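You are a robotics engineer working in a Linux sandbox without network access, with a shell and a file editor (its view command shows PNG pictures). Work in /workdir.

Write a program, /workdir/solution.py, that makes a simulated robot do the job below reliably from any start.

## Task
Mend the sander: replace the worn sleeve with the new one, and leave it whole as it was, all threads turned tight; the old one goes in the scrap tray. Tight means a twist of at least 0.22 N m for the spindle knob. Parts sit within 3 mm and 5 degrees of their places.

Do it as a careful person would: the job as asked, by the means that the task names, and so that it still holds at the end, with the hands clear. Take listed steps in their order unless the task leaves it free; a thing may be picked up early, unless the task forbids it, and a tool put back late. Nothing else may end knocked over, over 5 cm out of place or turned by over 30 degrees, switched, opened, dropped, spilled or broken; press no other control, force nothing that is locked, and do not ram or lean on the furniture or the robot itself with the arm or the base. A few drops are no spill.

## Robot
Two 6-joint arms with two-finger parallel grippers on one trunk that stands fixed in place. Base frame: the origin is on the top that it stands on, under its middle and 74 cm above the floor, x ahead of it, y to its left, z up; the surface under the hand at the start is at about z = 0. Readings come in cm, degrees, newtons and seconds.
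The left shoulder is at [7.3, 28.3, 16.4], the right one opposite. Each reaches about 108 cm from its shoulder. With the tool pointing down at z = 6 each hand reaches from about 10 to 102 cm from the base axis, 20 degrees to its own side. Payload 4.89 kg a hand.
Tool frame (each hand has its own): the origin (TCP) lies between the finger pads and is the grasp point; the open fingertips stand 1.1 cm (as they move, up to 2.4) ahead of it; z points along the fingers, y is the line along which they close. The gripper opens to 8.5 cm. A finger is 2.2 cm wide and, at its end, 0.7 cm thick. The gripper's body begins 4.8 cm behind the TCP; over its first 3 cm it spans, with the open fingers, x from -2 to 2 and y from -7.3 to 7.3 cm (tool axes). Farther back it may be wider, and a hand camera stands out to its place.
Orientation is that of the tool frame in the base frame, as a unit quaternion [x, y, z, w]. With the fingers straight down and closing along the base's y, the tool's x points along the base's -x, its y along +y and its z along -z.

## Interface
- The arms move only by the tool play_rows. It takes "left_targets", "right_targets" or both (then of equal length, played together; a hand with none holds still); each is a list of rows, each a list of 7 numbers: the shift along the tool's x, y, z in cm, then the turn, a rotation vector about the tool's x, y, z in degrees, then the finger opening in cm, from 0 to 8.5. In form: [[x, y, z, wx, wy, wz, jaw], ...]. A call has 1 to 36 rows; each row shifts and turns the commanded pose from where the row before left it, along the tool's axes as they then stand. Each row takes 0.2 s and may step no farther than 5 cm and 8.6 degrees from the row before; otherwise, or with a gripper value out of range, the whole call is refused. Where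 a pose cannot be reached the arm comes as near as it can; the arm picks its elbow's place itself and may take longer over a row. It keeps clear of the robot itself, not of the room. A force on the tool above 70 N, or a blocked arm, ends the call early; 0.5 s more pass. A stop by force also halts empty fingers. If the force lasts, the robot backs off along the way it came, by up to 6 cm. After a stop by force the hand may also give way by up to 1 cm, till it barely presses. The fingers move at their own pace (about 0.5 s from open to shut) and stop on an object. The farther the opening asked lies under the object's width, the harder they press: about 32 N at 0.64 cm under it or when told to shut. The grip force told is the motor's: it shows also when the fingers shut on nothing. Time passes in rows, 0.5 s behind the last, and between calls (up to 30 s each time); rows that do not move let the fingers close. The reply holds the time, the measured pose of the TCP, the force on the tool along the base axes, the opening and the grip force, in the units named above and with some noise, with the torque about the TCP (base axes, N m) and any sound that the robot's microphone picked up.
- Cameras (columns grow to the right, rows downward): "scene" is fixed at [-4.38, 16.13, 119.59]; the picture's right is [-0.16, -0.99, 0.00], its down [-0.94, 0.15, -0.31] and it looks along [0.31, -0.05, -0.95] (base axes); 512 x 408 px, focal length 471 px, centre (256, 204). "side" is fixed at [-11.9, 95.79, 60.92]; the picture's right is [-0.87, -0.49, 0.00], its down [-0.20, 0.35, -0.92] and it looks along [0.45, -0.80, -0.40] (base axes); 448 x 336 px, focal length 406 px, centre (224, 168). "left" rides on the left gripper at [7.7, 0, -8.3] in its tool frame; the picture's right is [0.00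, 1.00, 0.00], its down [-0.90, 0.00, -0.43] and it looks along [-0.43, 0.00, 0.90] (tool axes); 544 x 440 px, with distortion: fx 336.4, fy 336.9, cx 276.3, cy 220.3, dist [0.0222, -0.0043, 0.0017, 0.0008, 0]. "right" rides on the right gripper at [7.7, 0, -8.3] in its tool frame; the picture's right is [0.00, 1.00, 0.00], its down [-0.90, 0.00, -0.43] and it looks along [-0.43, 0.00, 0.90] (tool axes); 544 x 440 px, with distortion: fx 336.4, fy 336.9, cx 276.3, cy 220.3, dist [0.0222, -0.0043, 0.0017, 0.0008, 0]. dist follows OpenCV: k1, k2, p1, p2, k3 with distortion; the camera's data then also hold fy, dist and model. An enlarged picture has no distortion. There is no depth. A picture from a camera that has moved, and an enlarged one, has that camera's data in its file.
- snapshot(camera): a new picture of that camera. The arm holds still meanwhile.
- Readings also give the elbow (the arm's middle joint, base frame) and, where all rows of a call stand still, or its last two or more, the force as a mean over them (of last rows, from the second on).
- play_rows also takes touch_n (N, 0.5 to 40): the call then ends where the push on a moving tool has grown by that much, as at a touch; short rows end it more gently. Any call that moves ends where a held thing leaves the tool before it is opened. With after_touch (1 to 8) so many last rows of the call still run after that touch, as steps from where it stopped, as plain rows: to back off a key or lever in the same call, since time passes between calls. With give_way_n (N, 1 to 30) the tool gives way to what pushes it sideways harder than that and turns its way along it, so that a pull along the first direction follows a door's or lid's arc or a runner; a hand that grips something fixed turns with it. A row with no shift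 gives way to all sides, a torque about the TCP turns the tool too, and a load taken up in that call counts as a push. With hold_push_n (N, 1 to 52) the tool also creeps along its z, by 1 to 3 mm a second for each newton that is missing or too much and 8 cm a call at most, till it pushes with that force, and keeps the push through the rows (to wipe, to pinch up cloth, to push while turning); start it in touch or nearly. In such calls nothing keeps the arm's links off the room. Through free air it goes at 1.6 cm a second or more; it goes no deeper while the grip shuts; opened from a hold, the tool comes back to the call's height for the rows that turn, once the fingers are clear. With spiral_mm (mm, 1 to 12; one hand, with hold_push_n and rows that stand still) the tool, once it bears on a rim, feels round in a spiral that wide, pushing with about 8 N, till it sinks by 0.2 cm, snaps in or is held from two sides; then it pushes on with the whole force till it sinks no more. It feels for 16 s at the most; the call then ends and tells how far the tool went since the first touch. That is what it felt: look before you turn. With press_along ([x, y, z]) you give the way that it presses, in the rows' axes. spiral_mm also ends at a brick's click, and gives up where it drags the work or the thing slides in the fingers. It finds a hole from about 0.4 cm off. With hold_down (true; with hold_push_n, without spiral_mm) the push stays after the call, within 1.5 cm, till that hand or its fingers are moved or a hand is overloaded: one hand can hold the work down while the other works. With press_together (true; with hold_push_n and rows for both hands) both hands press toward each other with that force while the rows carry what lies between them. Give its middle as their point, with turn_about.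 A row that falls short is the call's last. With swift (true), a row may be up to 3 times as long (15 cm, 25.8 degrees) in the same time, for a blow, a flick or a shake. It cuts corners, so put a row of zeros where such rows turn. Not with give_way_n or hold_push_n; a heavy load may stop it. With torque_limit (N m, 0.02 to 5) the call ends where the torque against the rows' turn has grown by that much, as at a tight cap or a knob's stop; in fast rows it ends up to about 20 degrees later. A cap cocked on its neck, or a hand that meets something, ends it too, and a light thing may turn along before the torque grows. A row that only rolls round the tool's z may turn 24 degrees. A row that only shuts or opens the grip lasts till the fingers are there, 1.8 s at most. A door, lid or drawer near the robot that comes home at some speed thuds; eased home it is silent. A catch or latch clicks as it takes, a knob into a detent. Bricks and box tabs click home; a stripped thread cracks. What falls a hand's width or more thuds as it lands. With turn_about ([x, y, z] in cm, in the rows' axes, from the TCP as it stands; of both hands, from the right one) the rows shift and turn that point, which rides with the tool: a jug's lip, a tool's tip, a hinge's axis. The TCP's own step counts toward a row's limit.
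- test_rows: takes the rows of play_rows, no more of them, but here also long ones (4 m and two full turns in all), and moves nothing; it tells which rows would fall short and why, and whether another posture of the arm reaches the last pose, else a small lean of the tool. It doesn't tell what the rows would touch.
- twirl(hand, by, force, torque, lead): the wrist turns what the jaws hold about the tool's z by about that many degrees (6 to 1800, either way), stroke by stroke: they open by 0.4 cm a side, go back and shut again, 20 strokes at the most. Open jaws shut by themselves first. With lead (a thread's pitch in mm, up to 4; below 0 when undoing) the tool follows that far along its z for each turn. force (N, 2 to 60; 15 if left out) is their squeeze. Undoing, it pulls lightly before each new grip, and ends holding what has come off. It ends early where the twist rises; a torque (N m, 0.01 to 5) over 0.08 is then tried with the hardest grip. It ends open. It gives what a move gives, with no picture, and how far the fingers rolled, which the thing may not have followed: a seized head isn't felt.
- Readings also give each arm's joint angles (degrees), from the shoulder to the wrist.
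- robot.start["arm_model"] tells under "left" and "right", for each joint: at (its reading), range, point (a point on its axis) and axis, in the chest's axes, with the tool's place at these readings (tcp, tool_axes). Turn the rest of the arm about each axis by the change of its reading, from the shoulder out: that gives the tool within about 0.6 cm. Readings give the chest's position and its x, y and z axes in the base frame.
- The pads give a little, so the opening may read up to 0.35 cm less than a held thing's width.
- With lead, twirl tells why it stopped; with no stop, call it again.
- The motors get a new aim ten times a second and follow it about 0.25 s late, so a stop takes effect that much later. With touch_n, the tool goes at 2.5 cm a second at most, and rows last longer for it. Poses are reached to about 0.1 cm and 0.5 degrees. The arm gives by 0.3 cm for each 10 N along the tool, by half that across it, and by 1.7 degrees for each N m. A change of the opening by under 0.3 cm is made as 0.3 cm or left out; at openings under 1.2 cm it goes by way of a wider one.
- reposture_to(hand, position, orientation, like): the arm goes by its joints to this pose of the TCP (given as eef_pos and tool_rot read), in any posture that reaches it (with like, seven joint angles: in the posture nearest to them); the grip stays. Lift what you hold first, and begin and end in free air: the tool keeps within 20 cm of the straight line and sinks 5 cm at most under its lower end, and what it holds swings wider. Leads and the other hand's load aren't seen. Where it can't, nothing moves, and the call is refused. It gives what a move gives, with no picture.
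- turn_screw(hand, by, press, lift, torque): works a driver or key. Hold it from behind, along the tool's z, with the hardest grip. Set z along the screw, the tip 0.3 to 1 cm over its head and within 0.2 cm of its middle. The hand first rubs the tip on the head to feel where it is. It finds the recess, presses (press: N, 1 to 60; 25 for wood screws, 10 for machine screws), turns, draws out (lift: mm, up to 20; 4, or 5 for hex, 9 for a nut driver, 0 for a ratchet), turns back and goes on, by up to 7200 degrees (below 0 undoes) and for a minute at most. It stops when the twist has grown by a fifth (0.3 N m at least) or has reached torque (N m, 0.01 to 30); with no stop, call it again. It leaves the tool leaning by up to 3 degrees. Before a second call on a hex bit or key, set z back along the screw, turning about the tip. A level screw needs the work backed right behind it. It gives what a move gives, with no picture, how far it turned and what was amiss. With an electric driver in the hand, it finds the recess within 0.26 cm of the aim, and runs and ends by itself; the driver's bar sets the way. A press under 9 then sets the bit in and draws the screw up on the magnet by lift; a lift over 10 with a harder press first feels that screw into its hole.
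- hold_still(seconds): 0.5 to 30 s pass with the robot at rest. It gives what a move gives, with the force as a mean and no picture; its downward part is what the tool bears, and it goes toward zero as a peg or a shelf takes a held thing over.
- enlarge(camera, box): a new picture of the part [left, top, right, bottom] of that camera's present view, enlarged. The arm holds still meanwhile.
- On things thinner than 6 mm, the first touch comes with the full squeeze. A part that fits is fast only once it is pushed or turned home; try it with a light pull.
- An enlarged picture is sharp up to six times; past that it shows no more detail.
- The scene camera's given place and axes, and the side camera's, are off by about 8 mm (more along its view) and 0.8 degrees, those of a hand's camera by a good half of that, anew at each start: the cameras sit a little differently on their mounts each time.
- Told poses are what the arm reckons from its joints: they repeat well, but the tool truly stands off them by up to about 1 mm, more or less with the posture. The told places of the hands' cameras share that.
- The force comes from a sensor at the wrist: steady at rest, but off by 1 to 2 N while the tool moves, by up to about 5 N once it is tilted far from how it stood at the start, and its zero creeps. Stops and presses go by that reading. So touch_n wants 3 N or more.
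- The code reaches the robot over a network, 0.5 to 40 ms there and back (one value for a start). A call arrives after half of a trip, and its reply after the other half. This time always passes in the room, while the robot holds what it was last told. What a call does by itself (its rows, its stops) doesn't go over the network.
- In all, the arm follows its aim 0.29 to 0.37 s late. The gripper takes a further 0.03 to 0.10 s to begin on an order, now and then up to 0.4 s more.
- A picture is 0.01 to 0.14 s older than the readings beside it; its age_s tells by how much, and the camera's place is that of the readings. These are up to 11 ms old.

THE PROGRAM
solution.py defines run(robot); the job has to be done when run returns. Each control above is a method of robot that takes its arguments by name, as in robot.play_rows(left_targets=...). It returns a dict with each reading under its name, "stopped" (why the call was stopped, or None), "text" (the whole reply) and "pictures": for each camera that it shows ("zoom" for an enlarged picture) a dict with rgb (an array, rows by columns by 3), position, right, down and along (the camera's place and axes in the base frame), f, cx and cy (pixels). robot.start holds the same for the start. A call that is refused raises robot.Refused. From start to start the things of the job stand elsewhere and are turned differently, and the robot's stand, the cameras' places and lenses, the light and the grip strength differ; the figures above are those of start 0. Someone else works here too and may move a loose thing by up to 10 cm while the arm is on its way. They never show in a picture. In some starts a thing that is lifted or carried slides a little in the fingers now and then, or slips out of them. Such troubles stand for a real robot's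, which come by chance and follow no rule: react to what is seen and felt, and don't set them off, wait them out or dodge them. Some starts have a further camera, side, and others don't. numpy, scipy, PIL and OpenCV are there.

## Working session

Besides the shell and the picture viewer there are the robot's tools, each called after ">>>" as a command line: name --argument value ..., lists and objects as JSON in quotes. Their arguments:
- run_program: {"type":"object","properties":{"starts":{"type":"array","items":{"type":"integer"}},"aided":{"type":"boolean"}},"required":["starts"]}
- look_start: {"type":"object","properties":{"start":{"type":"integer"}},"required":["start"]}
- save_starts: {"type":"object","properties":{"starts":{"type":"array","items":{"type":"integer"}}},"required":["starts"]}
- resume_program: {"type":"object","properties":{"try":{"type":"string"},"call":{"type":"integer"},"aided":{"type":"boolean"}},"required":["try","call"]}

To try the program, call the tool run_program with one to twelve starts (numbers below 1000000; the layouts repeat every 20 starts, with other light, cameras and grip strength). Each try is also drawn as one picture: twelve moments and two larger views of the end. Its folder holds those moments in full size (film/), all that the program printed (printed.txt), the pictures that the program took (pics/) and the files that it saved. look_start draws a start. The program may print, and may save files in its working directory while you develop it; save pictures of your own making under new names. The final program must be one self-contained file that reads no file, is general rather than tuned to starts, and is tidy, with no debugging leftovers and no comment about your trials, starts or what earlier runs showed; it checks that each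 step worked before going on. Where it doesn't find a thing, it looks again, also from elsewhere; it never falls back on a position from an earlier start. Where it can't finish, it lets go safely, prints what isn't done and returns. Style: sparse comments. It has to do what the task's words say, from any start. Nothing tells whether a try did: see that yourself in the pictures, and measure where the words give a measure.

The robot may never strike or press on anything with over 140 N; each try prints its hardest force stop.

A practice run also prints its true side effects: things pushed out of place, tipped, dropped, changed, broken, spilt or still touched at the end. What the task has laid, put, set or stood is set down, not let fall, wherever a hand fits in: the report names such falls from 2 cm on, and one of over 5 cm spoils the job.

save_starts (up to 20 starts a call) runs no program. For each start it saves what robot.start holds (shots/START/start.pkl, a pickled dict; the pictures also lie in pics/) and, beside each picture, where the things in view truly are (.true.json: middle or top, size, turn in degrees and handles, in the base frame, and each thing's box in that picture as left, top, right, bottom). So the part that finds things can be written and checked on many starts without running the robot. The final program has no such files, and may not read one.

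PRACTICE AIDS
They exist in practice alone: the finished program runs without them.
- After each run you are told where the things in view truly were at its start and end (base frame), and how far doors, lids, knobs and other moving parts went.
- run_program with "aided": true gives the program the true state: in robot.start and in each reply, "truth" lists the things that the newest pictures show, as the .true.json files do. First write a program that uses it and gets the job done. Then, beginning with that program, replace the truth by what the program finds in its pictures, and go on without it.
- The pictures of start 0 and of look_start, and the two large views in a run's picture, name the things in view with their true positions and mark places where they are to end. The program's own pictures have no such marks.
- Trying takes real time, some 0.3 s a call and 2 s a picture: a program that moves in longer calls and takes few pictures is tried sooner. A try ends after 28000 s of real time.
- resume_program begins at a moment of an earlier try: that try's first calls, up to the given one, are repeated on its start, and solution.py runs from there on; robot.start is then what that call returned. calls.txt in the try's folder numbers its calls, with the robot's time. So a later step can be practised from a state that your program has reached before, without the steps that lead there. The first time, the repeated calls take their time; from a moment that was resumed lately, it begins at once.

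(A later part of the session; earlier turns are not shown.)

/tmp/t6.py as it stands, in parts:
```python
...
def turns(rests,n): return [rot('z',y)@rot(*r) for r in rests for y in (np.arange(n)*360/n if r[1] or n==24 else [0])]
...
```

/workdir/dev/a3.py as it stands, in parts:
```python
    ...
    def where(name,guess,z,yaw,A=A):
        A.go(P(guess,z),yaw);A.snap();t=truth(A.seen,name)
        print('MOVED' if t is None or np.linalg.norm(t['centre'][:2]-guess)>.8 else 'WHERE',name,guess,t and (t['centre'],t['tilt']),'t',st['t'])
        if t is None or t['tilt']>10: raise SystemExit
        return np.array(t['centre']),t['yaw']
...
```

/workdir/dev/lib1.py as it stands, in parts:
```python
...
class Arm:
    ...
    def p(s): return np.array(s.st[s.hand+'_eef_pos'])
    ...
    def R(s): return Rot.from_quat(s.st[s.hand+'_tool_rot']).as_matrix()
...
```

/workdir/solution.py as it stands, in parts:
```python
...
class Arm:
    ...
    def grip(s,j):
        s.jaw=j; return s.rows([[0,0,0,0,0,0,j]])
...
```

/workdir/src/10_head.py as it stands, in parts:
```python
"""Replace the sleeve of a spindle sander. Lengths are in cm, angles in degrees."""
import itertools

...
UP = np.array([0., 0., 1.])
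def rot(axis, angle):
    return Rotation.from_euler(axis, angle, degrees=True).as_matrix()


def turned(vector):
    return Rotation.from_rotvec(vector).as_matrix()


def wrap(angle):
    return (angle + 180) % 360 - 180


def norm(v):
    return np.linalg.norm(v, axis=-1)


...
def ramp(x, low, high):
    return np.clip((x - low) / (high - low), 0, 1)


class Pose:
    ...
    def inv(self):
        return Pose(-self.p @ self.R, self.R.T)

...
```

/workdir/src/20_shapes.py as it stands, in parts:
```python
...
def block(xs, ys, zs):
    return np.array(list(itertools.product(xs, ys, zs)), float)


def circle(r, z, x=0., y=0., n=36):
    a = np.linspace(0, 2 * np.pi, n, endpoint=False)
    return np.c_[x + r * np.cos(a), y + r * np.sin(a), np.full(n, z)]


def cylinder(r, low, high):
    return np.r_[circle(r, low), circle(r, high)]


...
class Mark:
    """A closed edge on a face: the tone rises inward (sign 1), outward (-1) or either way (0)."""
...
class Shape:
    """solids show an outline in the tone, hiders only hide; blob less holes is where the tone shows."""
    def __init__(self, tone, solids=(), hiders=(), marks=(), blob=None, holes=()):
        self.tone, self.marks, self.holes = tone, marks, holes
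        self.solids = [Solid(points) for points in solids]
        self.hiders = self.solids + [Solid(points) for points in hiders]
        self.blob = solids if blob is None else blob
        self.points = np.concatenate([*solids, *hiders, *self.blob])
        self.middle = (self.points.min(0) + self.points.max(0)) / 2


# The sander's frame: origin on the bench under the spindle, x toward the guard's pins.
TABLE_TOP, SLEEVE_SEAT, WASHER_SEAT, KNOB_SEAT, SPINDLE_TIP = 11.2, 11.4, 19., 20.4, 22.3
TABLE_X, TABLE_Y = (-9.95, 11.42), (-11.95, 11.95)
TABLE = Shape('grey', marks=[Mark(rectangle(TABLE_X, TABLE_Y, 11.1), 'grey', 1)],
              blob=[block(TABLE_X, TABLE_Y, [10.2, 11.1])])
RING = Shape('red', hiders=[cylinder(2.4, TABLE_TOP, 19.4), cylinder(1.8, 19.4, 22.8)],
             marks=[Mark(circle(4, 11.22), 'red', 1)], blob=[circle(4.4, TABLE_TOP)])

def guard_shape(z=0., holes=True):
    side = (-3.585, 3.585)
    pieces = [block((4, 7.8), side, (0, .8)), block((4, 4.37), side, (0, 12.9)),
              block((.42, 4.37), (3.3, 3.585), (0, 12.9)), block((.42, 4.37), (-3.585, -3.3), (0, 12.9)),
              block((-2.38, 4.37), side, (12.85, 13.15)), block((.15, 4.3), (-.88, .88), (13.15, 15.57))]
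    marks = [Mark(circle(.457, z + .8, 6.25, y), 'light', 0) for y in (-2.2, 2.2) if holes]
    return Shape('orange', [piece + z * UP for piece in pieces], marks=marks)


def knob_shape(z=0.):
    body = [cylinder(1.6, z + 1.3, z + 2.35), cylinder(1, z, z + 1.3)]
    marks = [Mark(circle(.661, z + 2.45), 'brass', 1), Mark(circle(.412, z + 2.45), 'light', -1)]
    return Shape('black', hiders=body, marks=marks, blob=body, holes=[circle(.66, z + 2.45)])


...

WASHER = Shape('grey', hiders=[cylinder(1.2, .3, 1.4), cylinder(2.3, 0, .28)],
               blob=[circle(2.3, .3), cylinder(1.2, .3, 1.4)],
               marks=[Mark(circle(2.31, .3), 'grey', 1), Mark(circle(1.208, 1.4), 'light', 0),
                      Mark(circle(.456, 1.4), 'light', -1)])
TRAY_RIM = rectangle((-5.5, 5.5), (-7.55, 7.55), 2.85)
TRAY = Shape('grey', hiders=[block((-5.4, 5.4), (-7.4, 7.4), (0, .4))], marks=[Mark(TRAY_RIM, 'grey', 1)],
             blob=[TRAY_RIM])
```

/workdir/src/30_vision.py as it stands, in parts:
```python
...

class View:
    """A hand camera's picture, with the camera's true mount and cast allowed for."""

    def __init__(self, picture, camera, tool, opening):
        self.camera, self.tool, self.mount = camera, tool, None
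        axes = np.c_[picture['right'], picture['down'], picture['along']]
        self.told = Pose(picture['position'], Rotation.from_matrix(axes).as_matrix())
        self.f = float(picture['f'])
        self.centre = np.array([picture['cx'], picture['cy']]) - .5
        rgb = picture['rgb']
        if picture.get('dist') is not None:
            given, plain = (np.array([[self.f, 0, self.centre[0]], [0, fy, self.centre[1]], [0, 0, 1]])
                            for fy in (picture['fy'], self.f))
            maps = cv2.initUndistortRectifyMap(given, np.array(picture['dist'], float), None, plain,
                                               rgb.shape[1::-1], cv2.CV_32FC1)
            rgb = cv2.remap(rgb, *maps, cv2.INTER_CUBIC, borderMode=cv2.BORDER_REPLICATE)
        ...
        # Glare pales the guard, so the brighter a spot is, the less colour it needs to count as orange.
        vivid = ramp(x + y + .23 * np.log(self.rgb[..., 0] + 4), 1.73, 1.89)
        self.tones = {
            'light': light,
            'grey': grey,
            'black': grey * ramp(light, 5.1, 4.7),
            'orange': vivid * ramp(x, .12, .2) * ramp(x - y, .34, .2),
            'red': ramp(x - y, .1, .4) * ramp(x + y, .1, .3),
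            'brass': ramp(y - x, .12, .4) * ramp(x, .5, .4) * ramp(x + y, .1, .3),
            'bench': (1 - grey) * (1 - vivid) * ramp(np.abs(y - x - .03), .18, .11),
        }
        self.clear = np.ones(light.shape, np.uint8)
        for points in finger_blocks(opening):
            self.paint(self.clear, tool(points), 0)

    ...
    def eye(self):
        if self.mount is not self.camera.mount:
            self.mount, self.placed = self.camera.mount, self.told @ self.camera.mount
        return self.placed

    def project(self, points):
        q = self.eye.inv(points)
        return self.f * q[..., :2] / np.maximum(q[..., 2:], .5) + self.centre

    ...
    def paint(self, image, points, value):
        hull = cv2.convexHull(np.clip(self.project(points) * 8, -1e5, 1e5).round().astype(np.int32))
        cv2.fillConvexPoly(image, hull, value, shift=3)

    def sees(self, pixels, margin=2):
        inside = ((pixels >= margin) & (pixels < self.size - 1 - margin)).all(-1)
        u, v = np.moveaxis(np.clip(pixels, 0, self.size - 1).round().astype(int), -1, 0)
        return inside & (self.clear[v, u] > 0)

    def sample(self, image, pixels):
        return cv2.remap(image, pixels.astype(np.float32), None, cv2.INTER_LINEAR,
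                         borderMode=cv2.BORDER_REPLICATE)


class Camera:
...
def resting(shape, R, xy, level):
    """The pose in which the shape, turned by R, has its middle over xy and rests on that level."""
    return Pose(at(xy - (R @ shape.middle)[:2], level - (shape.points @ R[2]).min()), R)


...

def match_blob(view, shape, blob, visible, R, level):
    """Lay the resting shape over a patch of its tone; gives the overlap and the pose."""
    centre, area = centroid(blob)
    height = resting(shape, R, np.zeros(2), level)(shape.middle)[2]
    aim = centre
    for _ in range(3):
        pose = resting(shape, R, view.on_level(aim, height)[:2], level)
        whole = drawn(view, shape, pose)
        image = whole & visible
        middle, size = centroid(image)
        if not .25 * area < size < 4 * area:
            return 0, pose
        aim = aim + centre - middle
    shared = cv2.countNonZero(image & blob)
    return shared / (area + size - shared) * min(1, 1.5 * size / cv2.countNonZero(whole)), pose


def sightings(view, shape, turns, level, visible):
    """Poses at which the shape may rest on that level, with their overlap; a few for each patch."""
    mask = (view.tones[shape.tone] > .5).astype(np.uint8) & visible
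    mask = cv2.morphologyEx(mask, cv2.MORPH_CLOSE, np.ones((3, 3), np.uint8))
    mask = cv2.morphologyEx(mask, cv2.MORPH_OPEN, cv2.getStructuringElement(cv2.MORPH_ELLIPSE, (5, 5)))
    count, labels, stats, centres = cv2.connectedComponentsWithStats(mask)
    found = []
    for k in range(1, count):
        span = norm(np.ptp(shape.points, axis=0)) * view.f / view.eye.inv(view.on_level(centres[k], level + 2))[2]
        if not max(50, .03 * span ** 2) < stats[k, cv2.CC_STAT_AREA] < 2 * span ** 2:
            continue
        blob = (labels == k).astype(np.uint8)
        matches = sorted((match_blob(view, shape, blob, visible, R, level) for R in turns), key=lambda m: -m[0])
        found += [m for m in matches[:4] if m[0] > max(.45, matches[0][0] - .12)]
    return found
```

```bash
cd /workdir; python3 - <<'EOF'
s=open('src/30_vision.py').read()
s=s.replace("""            'brass': ramp(y - x, .12, .4) * ramp(x, .5, .4) * ramp(x + y, .1, .3),
""","""            'brass': light + .7 * ramp(y - x, .1, .5),
""")
s=s.replace('''    def sees(self''','''    def without(self, points):
        """The same view, blind where these points' hull lies."""
        view = copy.copy(self)
        view.clear = self.clear.copy()
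        view.paint(view.clear, points, 0)
        return view

    def sees(self''')
s=s.replace("def sightings(view, shape, turns, level, visible):","def sightings(view, shape, turns, level):").replace(".astype(np.uint8) & visible",".astype(np.uint8) & view.clear").replace("blob, visible, R","blob, R").replace("whole & visible","whole & view.clear")
s=s.replace("max(.45, matches","max(.35, matches")
open('src/30_vision.py','w').write(s)
s=open('src/10_head.py').read()
s=s.replace("import itertools","import copy\nimport itertools")
s+='''
    def moved(self, shift):
        return Pose(self.p + shift, self.R)
'''
open('src/10_head.py','w').write(s)
s=open('src/20_shapes.py').read()
s=s.replace("return Shape('black', hiders","return Shape('grey', hiders")
open('src/20_shapes.py','w').write(s)
EOF
cat > src/40_arm.py <<'EOF'


# ---------------------------------------------------------------- arms

WIDE_OPEN = 8.5
MAX_TWIST = 166


class Setback(Exception):
    """A step went wrong and may be tried again."""


class Dropped(Setback):
    pass


class Failed(Exception):
    """The job can't be finished."""


def tool_pose(p, yaw, pitch=0):
    """Fingers down at pitch 0; a positive pitch lifts the camera's side."""
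    return Pose(p, rot('z', yaw) @ rot('y', pitch) @ np.diag([-1., 1., -1.]))


class Arm:
    def __init__(self, robot, hand, readings):
        self.robot, self.hand, self.readings = robot, hand, readings
        model = robot.start['arm_model'][hand]
        self.base = np.array(model['point'][0][:2], float)
        plane = rot('z', model['at'][0] * model['axis'][0][2])
        self.wrist_offset = (np.array(model['tcp'][:2]) - self.base) @ plane[:2, 1]
        self.camera = Camera(robot.start['pictures'][hand]['rgb'])
        self.jaw = WIDE_OPEN
        self.held = self.grip = None
        self.sander = None

    def read(self, name):
        return np.array(self.readings[f'{self.hand}_{name}'], float)

    @property
    def pose(self):
        return Pose(self.read('eef_pos'), Rotation.from_quat(self.read('tool_rot')).as_matrix())

    def heading(self, p):
        d = p[:2] - self.base
        return np.degrees(np.arctan2(d[1], d[0]) - np.arcsin(np.clip(self.wrist_offset / norm(d), -1, 1)))

    def twist(self, pose):
        """How far the last joint stands from the middle of its range."""
        return wrap(pose.yaw - self.heading(pose.p))

    def turn(self, start, goal):
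        return self.heading(goal.p) + self.twist(goal) - self.heading(start.p) - self.twist(start)

    def play(self, rows, **limits):
        """Gives why the move stopped early, or None."""
        for i in range(0, len(rows), 36):
            batch = [[float(v) for v in row] for row in rows[i:i + 36]]
            self.readings.update(self.robot.play_rows(**{f'{self.hand}_targets': batch}, **limits))
            stopped = self.readings['stopped']
            if stopped and 'left the tool' in stopped:
                raise Dropped('it slipped out of the fingers')
            if stopped:
                return stopped
        return None

    def rows(self, start, goal, step, angle=8):
        turn, shift = self.turn(start, goal), goal.p - start.p
        lean = Rotation.from_matrix((rot('z', turn) @ start.R).T @ goal.R).as_rotvec()
        n = int(max(1, np.ceil(norm(shift) / step), np.ceil(np.hypot(turn, np.degrees(norm(lean))) / angle)))
        Rs = [rot('z', turn * i / n) @ start.R @ turned(lean * i / n) for i in range(n + 1)]
        return [[*(shift @ a / n), *Rotation.from_matrix(a.T @ b).as_rotvec(degrees=True), self.jaw]
                for a, b in zip(Rs, Rs[1:])]

    def can(self, *poses):
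        if any(abs(self.twist(pose)) > MAX_TWIST + 4 for pose in poses):
            return False
        rows = [[float(v) for v in row] for a, b in zip((self.pose, *poses), poses)
                for row in self.rows(a, b, 30, 45)]
        try:
            return 'fall short' not in self.robot.test_rows(**{f'{self.hand}_targets': rows})['text']
        except self.robot.Refused:
            return False

    def error(self, goal):
        pose = self.pose
        return norm(pose.p - goal.p) + 8 * Rotation.from_matrix(pose.R.T @ goal.R).magnitude()

    def go(self, goal, step=4., fine=False):
        if self.held:
            step = min(step, 3.)
        for k in range(4):
            if self.error(goal) < (.06 if fine else .7 if k else .3):
                return
            stopped = self.play(self.rows(self.pose, goal, step))
            if stopped:
                raise Setback(f'the {self.hand} arm was stopped: {stopped}')
        if self.error(goal) > .7:
            raise Setback(f'the {self.hand} arm fell short')

    def feel(self, shift, force, step=.4):
        """Move in a straight line till something resists; tells whether it did."""
        before, goal = self.read('force'), self.pose.p + shift
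        way = shift / norm(shift)
        for _ in range(4):
            left = (goal - self.pose.p) @ way
            n = int(np.ceil(left / step))
            if left < .05 or not self.play([[*(way @ self.pose.R * left / n), 0, 0, 0, self.jaw]] * n, touch_n=force):
                return False
            if norm(self.read('force') - before) > .4 * force:
                break
        return True

    def roll(self, angle, rise=0., pace=23.5, **limits):
        n = int(np.ceil(abs(angle) / pace))
        return self.play([[0, 0, -rise / n, 0, 0, -angle / n, self.jaw]] * n, **limits)

    def set_jaw(self, opening):
        if opening != self.jaw:
            self.jaw = opening
            self.play([[0, 0, 0, 0, 0, 0, opening]])

    def let_go(self, opening):
        self.held = self.grip = None
        self.set_jaw(opening)

    def look(self, zoom_on=None):
        """A picture from the hand, enlarged about a point if one is given."""
        if zoom_on is None:
            picture = self.robot.snapshot(camera=self.hand)['pictures'][self.hand]
        else:
            start = self.robot.start
            first = start['pictures'][self.hand]
            then = Pose(start[f'{self.hand}_eef_pos'], Rotation.from_quat(start[f'{self.hand}_tool_rot']).as_matrix())
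            q = (self.pose @ then.inv @ told_pose(first) @ self.camera.mount).inv(zoom_on)
            half = np.array([100, 81])
            middle = np.clip(first['f'] * q[:2] / q[2] + [first['cx'], first['cy']],
                             half, first['rgb'].shape[1::-1] - half).round()
            box = [int(v) for v in (*(middle - half), *(middle + half))]
            picture = self.robot.enlarge(camera=self.hand, box=box)['pictures']['zoom']
        return View(picture, self.camera, self.pose, self.read('opening'))

    def discs(self, pose, opening):
        """The hand, the wrist and the load at that pose as level discs: x, y, lowest z, radius."""
        half = opening / 2
        hand = np.array([[0, half + .4, 2.3, 1.2], [0, -half - .4, 2.3, 1.2], [0, half + 1.4, -1, 1.5],
                         [0, -half - 1.4, -1, 1.5], [0, 5.2, -3.5, 2.2], [0, -5.2, -3.5, 2.2],
                         [0, 0, -4.8, 4], [7.7, 0, -5.5, 3.5], [0, 0, -18, 5.5]])
        wrist = np.array([[-10, 0, 0], [-10, -self.wrist_offset, 0]]) @ rot('z', self.heading(pose.p)).T
        discs = [np.c_[pose(hand[:, :3]), hand[:, 3]], np.c_[wrist + pose([0, 0, -24]) - 5.5 * UP, [6, 6]]]
        if self.held:
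            points = (pose @ self.grip)(self.held.shape.points)
            middle = (points.min(0) + points.max(0))[:2] / 2
            discs.append([[*middle, points[:, 2].min(), norm(points[:, :2] - middle).max()]])
        return np.concatenate(discs)
EOF
python3 - <<'EOF'
s=open('/workdir/src/30_vision.py').read()
s=s.replace('''        axes = np.c_[picture['right'], picture['down'], picture['along']]
        self.told = Pose(picture['position'], Rotation.from_matrix(axes).as_matrix())
''','''        self.told = told_pose(picture)
''').replace('''class View:''','''def told_pose(picture):
    axes = np.c_[picture['right'], picture['down'], picture['along']]
    return Pose(picture['position'], Rotation.from_matrix(axes).as_matrix())


class View:''')
open('/workdir/src/30_vision.py','w').write(s)
EOF
cat > src/45_bench.py <<'EOF'


# ---------------------------------------------------------------- parts and bench

class Part:
    """grasp: the TCP's height in the part; width: between the pads; entry: how far above its seat it is free."""

    def __init__(self, name, shape, seat, entry, grasp, width, jaws, rests, is_round=True, small=False):
        self.name, self.shape, self.seat, self.entry = name, shape, seat, entry
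        self.grasp, self.width, (self.opened, self.shut) = np.array(grasp, float), width, jaws
        self.is_round, self.small = is_round, small
        self.turns = [rot('z', yaw) @ rot(*rest) for rest in rests
                      for yaw in ([0] if is_round and rest[1] % 180 == 0 else range(0, 360, 15))]
        self.pose, self.seated = None, True

    def middle(self, pose=None):
        return (pose or self.pose)(self.shape.middle)


class Bench:
    """What stands on the bench, in cells of 1 cm."""

    CORNER, CELLS, TALL = np.array([-10, -90]), (110, 180), 28.

    def __init__(self, parts):
        self.parts, self.sander, self.tray = parts, None, None
        self.xy = np.stack(np.meshgrid(*map(np.arange, self.CELLS), indexing='ij'), -1) + self.CORNER
        self.free = np.zeros(self.CELLS, bool)
        self.explained = np.zeros(self.CELLS, bool)

    def note(self, view):
        share = np.zeros(self.CELLS)
        for shift in itertools.product((-.33, 0, .33), repeat=2):
            points = np.dstack([self.xy + shift, np.zeros(self.CELLS)])
            pixels = view.project(points)
            steep = norm(points - view.eye.p) < 1.6 * view.eye.p[2]
            share += (view.sample(view.tones['bench'], pixels) > .5) & view.sees(pixels) & steep
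        self.free |= share > 7

    def under(self, points, margin):
        hull = ConvexHull(points[:, :2]).equations
        return (self.xy @ hull[:, :2].T + hull[:, 2]).max(-1) < margin

    def explain(self, points):
        self.explained |= self.under(points, 2.5)

    def things(self):
        if self.sander:
            yield self.sander(TABLE.blob[0] + .2 * UP)
            yield self.sander(cylinder(1.9, 0, SPINDLE_TIP))
            yield self.sander(block((5.8, 6.7), (-2.7, 2.7), [13]))
        if self.tray:
            yield self.tray(TRAY_RIM)

    def heights(self, skip=()):
        """Unknown things count as tall, unless they are as thin as a cable."""
        heights = np.where(self.free, 0, 1.5)
        unknown = ~self.free & ~self.explained
        if self.sander:
            unknown &= ~self.under(self.sander(TABLE.blob[0]), 4.5)
        if self.tray:
            unknown &= ~self.under(self.tray(TRAY_RIM), 3)
        heights[cv2.morphologyEx(unknown.astype(np.uint8), cv2.MORPH_OPEN, np.ones((5, 5), np.uint8)) > 0] = self.TALL
        standing = [part.pose(part.shape.points) for part in self.parts if part.pose and part not in skip]
        for points in [*self.things(), *standing]:
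            heights = np.maximum(heights, self.under(points, .5) * points[:, 2].max())
        return heights

    def gaps(self, heights, discs):
        """Level distances from each disc to the things round it, and how high those stand above the disc."""
        near = (heights > 0) & (norm(self.xy - discs[0, :2]) < 34)
        return norm(self.xy[near] - discs[:, None, :2]) - discs[:, 3:], heights[near] - discs[:, 2:3]

    def crowding(self, heights, discs):
        gap, above = self.gaps(heights, discs)
        return np.sum(np.where(above > -.3, np.maximum(3 - gap, 0), 0).max(1, initial=0) ** 2)

    def lift_needed(self, heights, discs):
        gap, above = self.gaps(heights, discs)
        return max(np.where(gap < 1.5, above, -99).max(initial=-99), -discs[:, 2].min()) + 1.5

    def level(self, p):
        if self.sander:
            x, y, _ = self.sander.inv(p)
            if TABLE_X[0] < x < TABLE_X[1] and TABLE_Y[0] < y < TABLE_Y[1]:
                return TABLE_TOP
        return .4 if self.in_tray(p) else 0.

    def in_tray(self, p):
        return self.tray is not None and bool((np.abs(self.tray.inv(p)[:2]) < TRAY_RIM[2, :2] - 1).all())

    def near_free(self, p, radius):
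        return self.free[norm(self.xy - p[:2]) < radius].mean() if norm(self.xy - p[:2]).min() < 1 else 0.
EOF
```

```text
(no output)
```

```bash
cd /workdir; python3 - <<'EOF'
s=open('src/20_shapes.py').read()
a=s.index("def guard_shape");b=s.index("WASHER = Shape")
s=s[:a].rstrip()+'''
GUARD_Y = (-3.585, 3.585)
GUARD = Shape('orange', [block((4, 7.8), GUARD_Y, (0, .8)), block((4, 4.37), GUARD_Y, (0, 12.9)),
                         block((.42, 4.37), (3.3, 3.585), (0, 12.9)), block((.42, 4.37), (-3.585, -3.3), (0, 12.9)),
                         block((-2.38, 4.37), GUARD_Y, (12.85, 13.15)), block((.15, 4.3), (-.88, .88), (13.15, 15.57))],
              marks=[Mark(circle(.457, .8, 6.25, y), 'light', 0) for y in (-2.2, 2.2)])
KNOB_BODY = [cylinder(1.6, 1.3, 2.35), cylinder(1, 0, 1.3)]
KNOB = Shape('grey', hiders=KNOB_BODY, blob=KNOB_BODY, holes=[circle(.66, 2.45)],
             marks=[Mark(circle(.661, 2.45), 'brass', 1), Mark(circle(.412, 2.45), 'light', -1)])
SLEEVE_RIM = [Mark(circle(2.14, 7.6), 'light', 1), Mark(circle(1.935, 7.6), 'light', -1)]
NEW_SLEEVE = Shape('red', [cylinder(2.14, 0, 7.3)], [cylinder(2.2, 7.3, 7.58)], SLEEVE_RIM,
                   blob=[cylinder(2.14, 0, 7.6)], holes=[circle(2.14, 7.6), circle(2.14, 0)[::-1]])
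WORN_SLEEVE = Shape('red', hiders=[cylinder(2.14, 0, 7.58)], marks=SLEEVE_RIM,
                    blob=NEW_SLEEVE.blob, holes=NEW_SLEEVE.holes)
'''+s[b:]
s=s.replace('''        self.middle = (self.points.min(0) + self.points.max(0)) / 2
''','''        self.middle = (self.points.min(0) + self.points.max(0)) / 2

    def raised(self, z):
        solids, hiders = ([solid.points + z * UP for solid in group] for group in (self.solids, self.hiders))
        marks = [Mark(mark.points + z * UP, mark.tone, mark.sign, mark.facing) for mark in self.marks]
        return Shape(self.tone, solids, hiders[len(solids):], marks)
''')
open('src/20_shapes.py','w').write(s)
EOF
cat > src/50_job.py <<'EOF'


# ---------------------------------------------------------------- the job

PITCH = .125
TIGHT = .36
NUDGES = [(0, 0), (0, 0), (.13, 0), (-.13, 0), (0, .13), (0, -.13), (.2, .2), (-.2, -.2), (.2, -.2), (-.2, .2)]
ALL_YAWS = range(-180, 180, 15)


class Job:
    def __init__(self, robot):
        readings = dict(robot.start)
        self.arms = [Arm(robot, hand, readings) for hand in ('right', 'left')]
        self.active = None
        upright, lying = ('y', 0), ('y', 90)
        self.guard = Part('guard', GUARD, TABLE_TOP, 2.3, (2.2, 0, 15.8), 1.75, (4.5, 0),
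                          [upright, ('y', 103), ('y', -78), ('x', 90), ('x', -90)], is_round=False)
        self.knob = Part('knob', KNOB, KNOB_SEAT, 2.3, (0, 0, 3.2), 3.3, (5, 0), [upright], small=True)
        self.washer = Part('washer', WASHER, WASHER_SEAT, 3.7, (0, 0, 2.9), 2.3, (4.2, 0), [upright], small=True)
        self.worn, self.new = (Part(name, shape, SLEEVE_SEAT, 8, (0, 0, 7.8), 4.15, (6.3, 4), [upright, lying])
                               for name, shape in (('worn sleeve', WORN_SLEEVE), ('new sleeve', NEW_SLEEVE)))
        self.new.seated = False
        self.parts = [self.guard, self.knob, self.washer, self.worn, self.new]
        self.bench = Bench(self.parts)

    # ---- moving about

    def route(self, arm, goal):
        """Up, across and down, no higher than what stands between asks for."""
        start = arm.pose
        heights = self.bench.heights(skip=[arm.held])
        turn, z = arm.turn(start, goal), max(start.p[2], goal.p[2])
        lift = 0
        for t in np.linspace(0, 1, 15):
            for R in (rot('z', turn * t) @ start.R, rot('z', turn * (t - 1)) @ goal.R):
                between = Pose(at(start.p + t * (goal.p - start.p), z), R)
                lift = max(lift, self.bench.lift_needed(heights, arm.discs(between, arm.jaw or 3)))
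        return [Pose(at(start.p, z + lift), start.R), Pose(at(goal.p, z + lift), goal.R), goal]

    def travel(self, arm, goal):
        up, across, _ = self.route(arm, goal)
        for extra in (0, 8, 16):
            if arm.can(up.moved(extra * UP), across.moved(extra * UP), goal):
                for pose in (up.moved(extra * UP), across.moved(extra * UP), goal):
                    arm.go(pose)
                return True
        return False

    def reach(self, arm, goal):
        if not self.travel(arm, goal):
            raise Setback(f'the {arm.hand} arm has no way there')

    def park(self, arm):
        place = at(arm.base * [1, 1.05] + [32, 0], 48)
        if norm(arm.pose.p - place) > 3:
            self.reach(arm, tool_pose(place, arm.heading(place) + np.clip(arm.twist(arm.pose), -90, 90)))

    def use(self, arm):
        """Make this the working arm: the other one stands aside."""
        if self.active is not arm:
            self.park(next(other for other in self.arms if other is not arm))
            self.active = arm
        if self.bench.sander and not arm.sander:
            self.study_sander(arm)

    def roomiest(self, arm, poses, part, most=np.inf):
        """Of these poses of the tool, a reachable one with room round the hand and little to turn."""
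        heights = self.bench.heights(skip=[part])
        now = arm.twist(arm.pose)
        ranked = []
        for pose in poses:
            crowding = self.bench.crowding(heights, arm.discs(pose, part.opened)[:11])
            if abs(arm.twist(pose)) < MAX_TWIST - 8 and crowding < most:
                ranked.append((crowding + abs(arm.twist(pose) - now) / 400 + abs(arm.twist(pose)) / 600, pose))
        for _, pose in sorted(ranked, key=lambda entry: entry[0])[:8]:
            if arm.can(*self.route(arm, pose)):
                return pose
        return None

    # ---- looking for things

    def glance(self, arm):
        view = arm.look()
        if arm.held:
            return view.without((arm.pose @ arm.grip)(arm.held.shape.points))
        self.bench.note(view)
        return view

    def views_of(self, arm, point, height):
        for twist in (0, 90, -90):
            yaw = arm.heading(point) + wrap(np.clip(arm.twist(arm.pose), -70, 70) + twist)
            back = rot('z', yaw)[:, 0] * (.3 * (height + 8.3) - 7.7)
            if self.travel(arm, tool_pose(point + height * UP - back, yaw)):
                yield self.glance(arm)

    def lookouts(self, arm):
        side = np.sign(arm.base[1])
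        for x, y, yaw in ((30, 2, 0), (34, 28, 0), (34, 26, -140), (48, 12, -90), (46, 40, 90), (50, 0, -170)):
            if self.travel(arm, tool_pose([x, side * y, 48], side * yaw)):
                yield self.glance(arm)

    def recognise(self, view, shape, turns, overlap_wanted, skip=None):
        """The pose of a loose thing of this shape in the view, or None."""
        bench, best, best_score = self.bench, None, 0
        for part in self.parts:
            if part.pose and part is not skip:
                view = view.without(part.pose(part.shape.points))
        for level in (0, TABLE_TOP):
            shown = view.without(bench.sander(RING.points if level else TABLE.points * [1.04, 1.04, 1]))
            for overlap, pose in sightings(shown, shape, turns, level):
                middle = pose(shape.middle)
                if overlap < overlap_wanted or abs(bench.level(middle) - level) > 1:
                    continue
                if not level and not bench.in_tray(middle) and bench.near_free(middle, 14) < .25:
                    continue
                pose, support = fit([shown], [shape], pose, (1, 1, .15, 1.5, 1.5, 10))
                if support > .6 and overlap * support ** 2 > best_score:
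                    best, best_score = pose, overlap * support ** 2
        return best

    def searching(self, near):
        """Views about a point, then of the whole bench, from either arm."""
        arms = sorted(self.arms, key=lambda arm: arm is not self.active)
        for arm in arms:
            self.use(arm)
            if arm.held:
                yield self.glance(arm)
            if near is not None:
                yield from self.views_of(arm, at(near, self.bench.level(near) + 4), 34)
            yield from self.lookouts(arm)
            if arm.held:
                return

    def search(self, part, near, views=()):
        part.pose = None
        for view in itertools.chain(views, self.searching(near)):
            pose = self.recognise(view, part.shape, part.turns, .35 if part.small else .6)
            if pose:
                part.pose, part.seated = pose, False
                self.bench.explain(pose(part.shape.points))
                return
        raise Failed(f'the {part.name} is nowhere to be seen')

    def find_tray(self, views=()):
        near = self.bench.tray.p if self.bench.tray else None
        for view in itertools.chain(views, self.searching(near)):
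            pose = self.recognise(view, TRAY, [rot('z', yaw) for yaw in range(0, 180, 15)], .82)
            if pose:
                self.bench.tray = pose
                self.bench.explain(pose(TRAY_RIM))
                return
        raise Failed('the scrap tray is nowhere to be seen')

    def find_sander(self):
        for arm in self.arms:
            self.use(arm)
            for view in self.lookouts(arm):
                for overlap, pose in sightings(view, GUARD, self.guard.turns[:24], TABLE_TOP):
                    pose, support = fit([view], [GUARD], pose, (1, 1, .5, 1, 1, 10))
                    if overlap > .75 and support > .6:
                        self.set_sander(Pose(at(pose.p, 0), rot('z', pose.yaw)))
                        return [view, *self.study_sander(arm)]
        raise Failed('the sander is nowhere to be seen')

    def set_sander(self, pose):
        self.bench.sander = pose
        for part in self.parts:
            if part.seated:
                part.pose = pose.moved(part.seat * UP)

    def study_sander(self, arm):
        """Look from all round; that fixes both the spindle's place and the camera's true mount."""
        top = next((part for part in self.parts if part.seated), None)
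        shapes = [TABLE] + ([] if top is self.guard else [RING])
        if top and top is not self.washer:
            shapes.append(top.shape.raised(top.seat))
        sander, views, close = arm.sander or self.bench.sander, [], []
        way = -1 if arm.twist(arm.pose) > 0 else 1
        for height in (36 if top is self.guard else 29, 42):
            for twist, extra in ((-150, 0), (-50, 4), (50, 0), (150, 4)):
                place = at(sander([2 if top is self.guard else 0, 0, 0]), height + extra)
                if self.travel(arm, tool_pose(place, arm.heading(place) + way * twist)):
                    views.append(self.glance(arm))
                    if top is self.knob:
                        close.append(arm.look(zoom_on=sander([0, 0, 21])))
            way = -way
            if len(views) < 3:
                continue
            loose = dict(slack=(1, 1, 0, 0, 0, 2), mount_slack=(.5, .5, .7, .6, .6, .6))
            pose, support = fit(views, shapes, sander, reaches=(24, 16, 12, 8, 5, 3), **loose)
            pose, support = fit(views + close, shapes, pose, reaches=(5, 3, 2, 2), **loose)
            if support > .55:
                arm.sander = pose
                self.set_sander(pose)
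                for view in views:
                    self.bench.note(view)
                return views
        raise Failed('the sander could not be measured')

    def confirm(self, arm, part, close=False):
        """Measure the part again where it should be; tells whether it is there."""
        view = arm.look(part.middle() if close and part.small else None)
        pose, support = fit([view], [part.shape], part.pose, (.5, .5, .1, 1, 1, 4))
        if support > .5:
            part.pose = pose
        return support > .5

    def inspect(self, arm):
        """Measure how the held part sits in the fingers; gives its pose."""
        part, tool = arm.held, arm.pose
        if arm.read('opening') < part.width - .5:
            raise Dropped('the fingers are empty')
        expected = tool @ arm.grip
        view = arm.look(part.middle(expected) if part.small else None)
        best, best_support = None, .35
        for slide in np.array([0, 1, -1, 2, -2, 3, 4, 5, 6, -3]) * (.2 if part.small else .4):
            pose, support = fit([view], [part.shape], expected.moved(-slide * UP),
                                (.3, .1, .5, 1, 3, 2), axes=tool.R)
            if support > best_support + .03:
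                best, best_support = pose, support
            if support > .7:
                break
        if best is None:
            raise Dropped('it is not to be seen between the fingers')
        arm.grip, part.pose = tool.inv @ best, best
        return best

    # ---- taking and putting

    def grasps(self, part, pose):
        yaws = ALL_YAWS if part.is_round else [pose.yaw + 180]
        return [tool_pose(pose(part.grasp), yaw) for yaw in yaws]

    def close_on(self, arm, part):
        arm.set_jaw(part.shut)
        if abs(arm.read('opening') - part.width) > .45 or arm.read('grasp_force') < 2:
            arm.set_jaw(part.opened)
            return False
        arm.held, arm.grip = part, arm.pose.inv @ part.pose
        self.inspect(arm)
        return True

    def take(self, arm, part, tool):
        """Close the hand on the part at this pose of the tool; tells whether it was still there."""
        grasp = part.pose.inv(tool.p)
        arm.set_jaw(part.opened)
        self.reach(arm, tool.moved(5 * UP))
        if not part.seated:
            yaw = part.pose.yaw
            if not self.confirm(arm, part):
                return False
            tool = Pose(part.pose(grasp), rot('z', 0 if part.is_round else part.pose.yaw - yaw) @ tool.R)
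        arm.go(tool.moved(4.5 * UP), fine=True)
        if not arm.feel(-4.4 * UP, 6, step=.5):
            arm.go(tool, fine=True)
            if (part.seated or self.confirm(arm, part, close=True)) and norm(part.pose(grasp) - tool.p) < .5:
                if self.close_on(arm, part):
                    return True
        arm.go(arm.pose.moved(5 * UP))
        return False

    def pick(self, part, arms):
        for _ in range(5):
            for arm in arms:
                self.use(arm)
                if part.seated:
                    self.set_sander(arm.sander)
                if part.pose.tilt > 20:
                    raise Failed(f'the {part.name} has fallen over')
                if part is self.knob and part.seated:
                    place = part.pose(part.grasp)
                    tool = tool_pose(place, arm.heading(place) - MAX_TWIST)
                else:
                    tool = self.roomiest(arm, self.grasps(part, part.pose), part)
                if tool:
                    break
            else:
                raise Failed(f'the {part.name} is out of reach')
            if self.take(arm, part, tool):
                self.draw_off(arm) if part.seated else arm.go(arm.pose.moved(2 * UP), step=1)
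                self.inspect(arm)
                return arm
            if not part.seated:
                self.search(part, part.middle())
        raise Failed(f'the {part.name} could not be gripped')

    def draw_off(self, arm):
        part = arm.held
        if part is self.knob:
            self.unscrew(arm)
        elif arm.feel(2.5 * UP, 12, step=.5):
            raise Setback('it is stuck')
        if part is self.worn and self.drum_came_along(arm):
            raise Setback('the drum came up with it')
        self.inspect(arm)
        clear = arm.sander.moved((part.seat + part.entry + 1) * UP)
        arm.go(arm.pose.moved((clear.p[2] - part.pose.p[2]) * UP), step=1.5)
        part.seated = False
        if part is self.guard:
            arm.go(arm.pose.moved(10 * arm.sander.R[:, 0]))

    def drum_came_along(self, arm):
        pose = self.inspect(arm)
        view = arm.look()
        points = pose(circle(1.5, 7.6))
        far = points[(points - pose.p) @ arm.pose.R[:, 0] < -.7]
        return view.sample(view.tones['grey'], view.project(far)[None]).mean() > .6

    def free_place(self, arm):
        """A pose on the bench for the held part, near the sander and with room all round."""
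        part, bench = arm.held, self.bench
        room = cv2.distanceTransform((bench.heights(skip=[part]) == 0).astype(np.uint8), cv2.DIST_L2, 5)
        radius = norm(part.shape.points[:, :2] - part.shape.middle[:2]).max()
        from_base = norm(bench.xy - arm.base)
        cost = norm(bench.xy - bench.sander.p[:2]) - np.minimum(room - radius, 6) + .3 * np.maximum(from_base - 45, 0)
        for other in self.parts:
            if other is not part and other.pose and not other.seated:
                cost += 2 * np.maximum(15 - norm(bench.xy - other.middle()[:2]), 0)
        cost[(room < radius + 1.5) | (from_base < 29) | (from_base > 65) | (bench.xy[..., 0] < 15)] = np.inf
        for most in (1.5, 6):
            left = cost.copy()
            for _ in range(30):
                if not np.isfinite(left.min()):
                    break
                xy = bench.xy[np.unravel_index(left.argmin(), left.shape)]
                left[norm(bench.xy - xy) < 3] = np.inf
                tool = self.roomiest(arm, self.holding(arm, xy, 0), part, most)
                if tool:
                    return tool @ arm.grip
        raise Failed(f'there is no room on the bench for the {part.name}')

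    def holding(self, arm, xy, level):
        """Poses of the tool that stand the held part on that level."""
        return [resting(arm.held.shape, rot('z', yaw), xy, level) @ arm.grip.inv for yaw in ALL_YAWS]

    def set_down(self, arm, place):
        part = arm.held
        self.reach(arm, place.moved(3 * UP) @ arm.grip.inv)
        self.inspect(arm)
        arm.go(place.moved(1.2 * UP) @ arm.grip.inv, step=1)
        arm.feel(-1.8 * UP, 3.5, step=.3)
        if abs(self.inspect(arm).p[2] - place.p[2]) > .45:
            self.bench.free[norm(self.bench.xy - place.p[:2]) < 3] = False
            arm.go(arm.pose.moved(3 * UP))
            raise Setback('it does not stand on the surface')
        self.release(arm)

    def release(self, arm):
        arm.let_go(arm.held.opened)
        arm.go(arm.pose.moved(5 * UP), step=1.5)

    def lay_aside(self, arm):
        part = arm.held
        self.set_down(arm, self.free_place(arm))
        if not self.confirm(arm, part):
            self.search(part, part.middle())

    def scrap(self, arm):
        bench = self.bench
        for _ in range(4):
            tool = self.roomiest(arm, self.holding(arm, bench.tray.p[:2], .4), self.worn)
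            if not tool:
                raise Setback('the tray is out of reach')
            self.reach(arm, tool.moved(6 * UP))
            self.inspect(arm)
            aim = bench.tray.p
            pose, support = fit([self.glance(arm)], [TRAY], bench.tray, (1, 1, .1, 0, 0, 5), reaches=(20, 12, 8, 5, 3, 2))
            if support > .5:
                bench.tray = pose
            else:
                self.find_tray()
            if norm(bench.tray.p - aim) < 1:
                break
        self.set_down(arm, resting(WORN_SLEEVE, rot('z', (tool @ arm.grip).yaw), bench.tray.p[:2], .4))
        if not (self.confirm(arm, self.worn) and bench.in_tray(self.worn.middle())):
            raise Setback('it is not to be seen in the tray')

    def slide_on(self, arm):
        """Lower the held part onto its seat; the knob only as far as the thread's start."""
        part, sander = arm.held, arm.sander
        seat = sander.moved(part.seat * UP)
        if part.is_round:
            tool = self.roomiest(arm, self.holding(arm, seat.p[:2], part.seat + part.entry), part)
            if not tool:
                raise Setback('the spindle is out of reach')
            yaw = arm.heading(seat.p) + MAX_TWIST if part is self.knob else tool.yaw
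            seat = Pose(seat.p, rot('z', yaw - arm.grip.inv.yaw))
        entry = seat.moved(part.entry * UP)
        if part is self.guard:
            self.reach(arm, entry.moved(sander.R @ [10, 0, 1]) @ arm.grip.inv)
            self.inspect(arm)
            arm.go(entry.moved(UP) @ arm.grip.inv, step=2)
        else:
            self.reach(arm, entry.moved(1.5 * UP) @ arm.grip.inv)
        for nudge in NUDGES:
            self.inspect(arm)
            arm.go(entry.moved(at(nudge, 0)) @ arm.grip.inv, step=1, fine=True)
            arm.feel(-(part.entry + .4) * UP, 4.5, step=.4)
            height = self.inspect(arm).p[2] - seat.p[2]
            if height < (1.25 if part is self.knob else .22):
                part.seated = True
                return
            arm.go(arm.pose.moved((part.entry - height) * UP), step=1)
        raise Setback('it does not go onto its seat')

    def refit(self, arm):
        part = arm.held
        self.slide_on(arm)
        if part is self.knob:
            self.screw_in(arm)
        self.release(arm)
        if part is not self.washer:
            seat = arm.sander.moved(part.seat * UP)
            pose, support = fit([arm.look()], [part.shape], part.pose, (.3, .3, .3, 1, 1, 2))
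            if support < .5 or norm(pose.p - seat.p) > .3 or pose.tilt > 4:
                raise Setback('it did not stay on its seat')

    # ---- the knob's thread

    def regrip(self, arm, twist, height):
        """Open, roll to that twist of the wrist and shut again on the knob, which stands so high above its seat."""
        place = arm.sander(self.knob.grasp + (KNOB_SEAT + height) * UP)
        arm.let_go(4.4)
        arm.roll(twist - arm.twist(arm.pose))
        arm.go(tool_pose(place, arm.heading(place) + twist), fine=True)
        self.knob.pose = arm.sander.moved((KNOB_SEAT + height) * UP)
        if not self.close_on(arm, self.knob):
            raise Setback('it is not on the spindle')

    def unscrew(self, arm):
        stroke = 2 * MAX_TWIST
        for _ in range(14):
            arm.roll(stroke, rise=PITCH * stroke / 360)
            height = self.inspect(arm).p[2] - KNOB_SEAT
            if height > .5 and not arm.feel(.6 * UP, 5, step=.15):
                return
            self.regrip(arm, -MAX_TWIST, height)
        raise Failed('the knob does not come off')

    def screw_in(self, arm):
        for _ in range(16):
            height = self.inspect(arm).p[2] - KNOB_SEAT
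            stroke, idle = arm.twist(arm.pose) + MAX_TWIST, arm.read('moment')[2]
            pace = 23.5 if height > .3 else 8
            if arm.roll(-stroke, rise=-PITCH * stroke / 360, pace=pace, torque_limit=.12):
                while arm.twist(arm.pose) > 2 - MAX_TWIST:
                    torque = arm.read('moment')[2] - idle
                    if torque > TIGHT:
                        if self.inspect(arm).p[2] - KNOB_SEAT > .2:
                            raise Setback('it is tight before it is home')
                        return
                    arm.roll(-1.5 if torque > .06 else -8)
            self.regrip(arm, MAX_TWIST, self.inspect(arm).p[2] - KNOB_SEAT)
        raise Failed('the knob does not tighten')

    # ---- the whole

    def recover(self, part, dropped):
        arm = self.active
        near = part.middle() if part.pose else None
        if arm.held and not dropped:
            if part.seated:
                arm.feel(-(part.pose.p[2] - part.seat + .3) * UP, 4.5)
                self.release(arm)
            else:
                self.lay_aside(arm)
            return
        if arm.held:
            near = (arm.pose @ arm.grip)(part.shape.middle)
        arm.let_go(WIDE_OPEN if dropped else part.opened)
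        arm.go(arm.pose.moved(6 * UP))
        self.search(part, near)

    def handle(self, part, deliver, arms):
        for _ in range(5):
            try:
                return deliver(self.pick(part, arms))
            except Setback as trouble:
                print(f'{part.name}: {trouble}; trying again')
                self.recover(part, isinstance(trouble, Dropped))
        raise Failed(f'the {part.name} could not be handled')

    def nearest(self, point):
        return sorted(self.arms, key=lambda arm: norm(arm.base - point[:2]))

    def prepare(self):
        views = self.find_sander()
        views += itertools.islice(self.lookouts(self.active), 1, 3)
        self.search(self.new, None, views)
        self.find_tray(views)

    def take_knob_off(self, arms):
        self.use(arms[0])
        self.study_sander(arms[0])
        self.handle(self.knob, self.lay_aside, arms)

    def steps(self):
        yield 'find the sander, the new sleeve and the tray', self.prepare
        arms = self.nearest(self.new.pose.p)
        yield 'take the guard off', lambda: self.handle(self.guard, self.lay_aside, arms)
        yield 'take the knob off', lambda: self.take_knob_off(arms)
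        yield 'take the washer off', lambda: self.handle(self.washer, self.lay_aside, arms)
        yield 'scrap the worn sleeve', lambda: self.handle(self.worn, self.scrap, self.nearest(self.bench.tray.p))
        for part in (self.new, self.washer, self.knob, self.guard):
            yield f'fit the {part.name}', lambda: self.handle(part, self.refit, arms)


def run(robot):
    job = Job(robot)
    try:
        for name, step in job.steps():
            step()
        print('The sander is mended.')
    except (Failed, Setback, robot.Refused) as trouble:
        print(f'Not done: {name} and what follows ({trouble}).')
    job.park(job.active)
EOF
cat > dev/hooks.py <<'EOF'


# ======== dev hooks (not part of the final program)
import pickle as _pk, traceback as _tb
np.set_printoptions(precision=2, suppress=True, linewidth=200)
_LOG = []; _V = []; _T = {}; _J = []
def _t(): return _J[0].arms[0].readings['t'] if _J else 0
def _log(*a): _LOG.append('%6.1f ' % _t() + ' '.join(str(x) for x in a))
def _pp(p): return 'None' if p is None else '%s y%.1f t%.1f' % (p.p, p.yaw, p.tilt)
class _R:
    def __init__(s, r): s.r = r; s.n = 0; s.start = r.start; s.Refused = r.Refused
    def __getattr__(s, k):
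        def f(**kw):
            s.n += 1
            o = getattr(s.r, k)(**kw)
            if k in ('snapshot', 'enlarge'):
                _T.clear(); _T.update({t['name']: t for t in o.get('truth', [])})
            elif k == 'play_rows':
                h = 'right' if 'right_targets' in kw else 'left'
                ex = [l[:160] for l in o['text'].split('\n') if not l.startswith(('left_', 'right_', 'chest', 't:', 'right joints', 'left joints', 'stopped in', 'head pan'))]
                rows = kw[h + '_targets']
                _LOG.append('%6.1f    #%d %s n%d %s p%s F%s M%.3f op%s g%s %s %s' % (o['t'], s.n, h[0], len(rows), {a: b for a, b in kw.items() if 'targets' not in a} or '', o[h + '_eef_pos'], o[h + '_force'], o[h + '_moment'][2], o[h + '_opening'], o[h + '_grasp_force'], (o['stopped'] or '')[-50:], ex or ''))
            elif k == 'test_rows' and 'fall short' in o['text']: _log('   #%d cannot' % s.n, o['text'][:200].replace('\n', ' '))
            return o
        return f
_look = Arm.look
def _look2(s, zoom_on=None):
    v = _look(s, zoom_on); v.n = s.robot.n
    _V.append(dict(n=v.n, hand=s.hand, zoom=zoom_on is not None, tool=(v.tool.p, v.tool.R), opening=float(s.read('opening')), mount=(s.camera.mount.p, s.camera.mount.R), cast=s.camera.cast, truth=dict(_T), fits=[]))
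    return v
Arm.look = _look2
_NAMES = {id(GUARD): 'spindle guard', id(KNOB): 'spindle knob', id(WASHER): 'collar washer', id(NEW_SLEEVE): 'new sleeve', id(WORN_SLEEVE): 'worn sleeve', id(TRAY): 'scrap'}
_fit = fit
def fit(views, shapes, pose, slack, **kw):
    p, sup = _fit(views, shapes, pose, slack, **kw)
    name = _NAMES.get(id(shapes[0]), 'sander'); who = _tb.extract_stack(limit=2)[0].name; err = ''
    rec = [r for r in _V if r['n'] == views[0].n][0]
    rec['fits'].append((name, who, (pose.p, pose.R), (p.p, p.R), float(sup)))
    t = rec['truth'].get(name)
    if t and 'centre' in t: err = 'ERR %s tilt %s' % (p(shapes[0].middle) - t['centre'], t['tilt'])
    if name == 'sander': err = 'mount %s %s' % (views[0].camera.mount.p, Rotation.from_matrix(views[0].camera.mount.R).as_rotvec(degrees=True))
    _log('  fit', who, name, 'v%d' % views[0].n, 'sup %.2f' % sup, _pp(p), 'd', p.p - pose.p, err)
    return p, sup
def _wrap(name):
    f = getattr(Job, name)
    def g(s, *a, **k):
        _log('>', name, *[getattr(x, 'name', None) or getattr(x, 'hand', None) or (_pp(x) if isinstance(x, Pose) else '') for x in a])
        o = f(s, *a, **k)
        if isinstance(o, (Pose, bool, np.bool_)): _log('<', name, _pp(o) if isinstance(o, Pose) else o)
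        if name == 'free_place': _MAPS.append(s.bench.heights())
        return o
    setattr(Job, name, g)
_MAPS = []
for _n in 'study_sander search find_tray take draw_off drum_came_along free_place set_down scrap slide_on screw_in unscrew recover stand_up flip'.split():
    if hasattr(Job, _n): _wrap(_n)
_init = Job.__init__
def _init2(s, r): _init(s, r); _J[:] = [s]
Job.__init__ = _init2
_print = print
def print(*a): _log('PRINT', *a); _print('%.0fs' % _t(), *a)
_run = run
def run(robot):
    try: _run(_R(robot))
    except Exception: _log(_tb.format_exc()); _print(_tb.format_exc()[-900:])
    finally:
        open('log.txt', 'w').write('\n'.join(_LOG) + '\n'); _pk.dump(dict(views=_V, maps=_MAPS), open('views.pkl', 'wb'))
EOF
cat > build.sh <<'EOF'
#!/bin/sh
# ./build.sh [extra dev files...]
cd /workdir; cat src/[0-9]*.py "$@" > solution.py; python3 -c "import ast;ast.parse(open('solution.py').read())"; wc -l solution.py
EOF
chmod +x build.sh; ./build.sh dev/hooks.py; python3 -m pyflakes solution.py 2>&1 | head
```

```text
1231 solution.py
python3.13: No module named pyflakes
```

>>> run_program --starts '[1,4]' --aided true

```text
start 1: the program ran to its end; ended at 308 s after 276 calls; force stops 0; side effects: none; picture: runs/013_start1/film.png
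truly, at the start (base frame, cm): new sleeve middle [38.7, -21.4, 3.8], turned -102.0 degrees; collar washer middle [28.2, -4.0, 19.7], turned -90.0 degrees; spindle guard middle [30.9, -4.0, 19.0], turned -90.0 degrees; worn sleeve middle [28.2, -4.0, 15.2], turned -90.0 degrees; scrap top [30.2, 21.0, 0.4], turned -87.0 degrees; leaflet middle [52.5, 33.8, 13.3], turned -97.0 degrees; scrap tray middle [30.2, 21.0, 1.5], turned -87.0 degrees
truly, at the end (base frame, cm): new sleeve middle [38.7, -21.4, 3.8], turned -102.0 degrees; collar washer middle [28.3, -4.0, 19.7], turned -90.0 degrees; spindle guard middle [48.0, -7.0, 7.8], turned -105.0 degrees; spindle knob middle [28.0, -23.0, 1.2], turned -61.0 degrees; worn sleeve middle [28.2, -4.0, 15.2], turned -90.0 degrees; scrap top [30.2, 21.0, 0.4], turned -87.0 degrees; leaflet middle [52.5, 33.8, 13.3], turned -97.0 degrees
209s washer: it is not to be seen between the fingers; trying again
304s Not done: take the washer off and what follows (the washer is nowhere to be seen).

start 4: the program ran to its end; ended at 338 s after 279 calls; force stops 0; side effects: none; picture: runs/013_start4/film.png
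truly, at the start (base frame, cm): new sleeve middle [42.9, -13.5, 3.8], turned 4.0 degrees; collar washer middle [33.2, 11.0, 19.7], turned -90.0 degrees; spindle guard middle [35.9, 11.0, 19.0], turned -90.0 degrees; spindle knob middle [33.2, 11.0, 21.6], turned -90.0 degrees; worn sleeve middle [33.2, 11.0, 15.2], turned -90.0 degrees; scrap top [35.2, 36.0, 0.4], turned -87.0 degrees; leaflet middle [64.4, 37.5, 13.3], turned -94.0 degrees
truly, at the end (base frame, cm): new sleeve middle [42.9, -13.5, 3.8], turned 4.0 degrees; collar washer middle [33.2, 11.0, 19.7], turned -99.0 degrees; spindle guard middle [15.0, 5.1, 7.8], turned -76.0 degrees; spindle knob middle [27.0, -8.0, 1.2], turned -34.0 degrees; worn sleeve middle [33.2, 11.0, 15.2], turned -90.0 degrees; scrap top [35.2, 36.0, 0.4], turned -87.0 degrees
230s washer: it is not to be seen between the fingers; trying again
334s Not done: take the washer off and what follows (the washer is nowhere to be seen).
```

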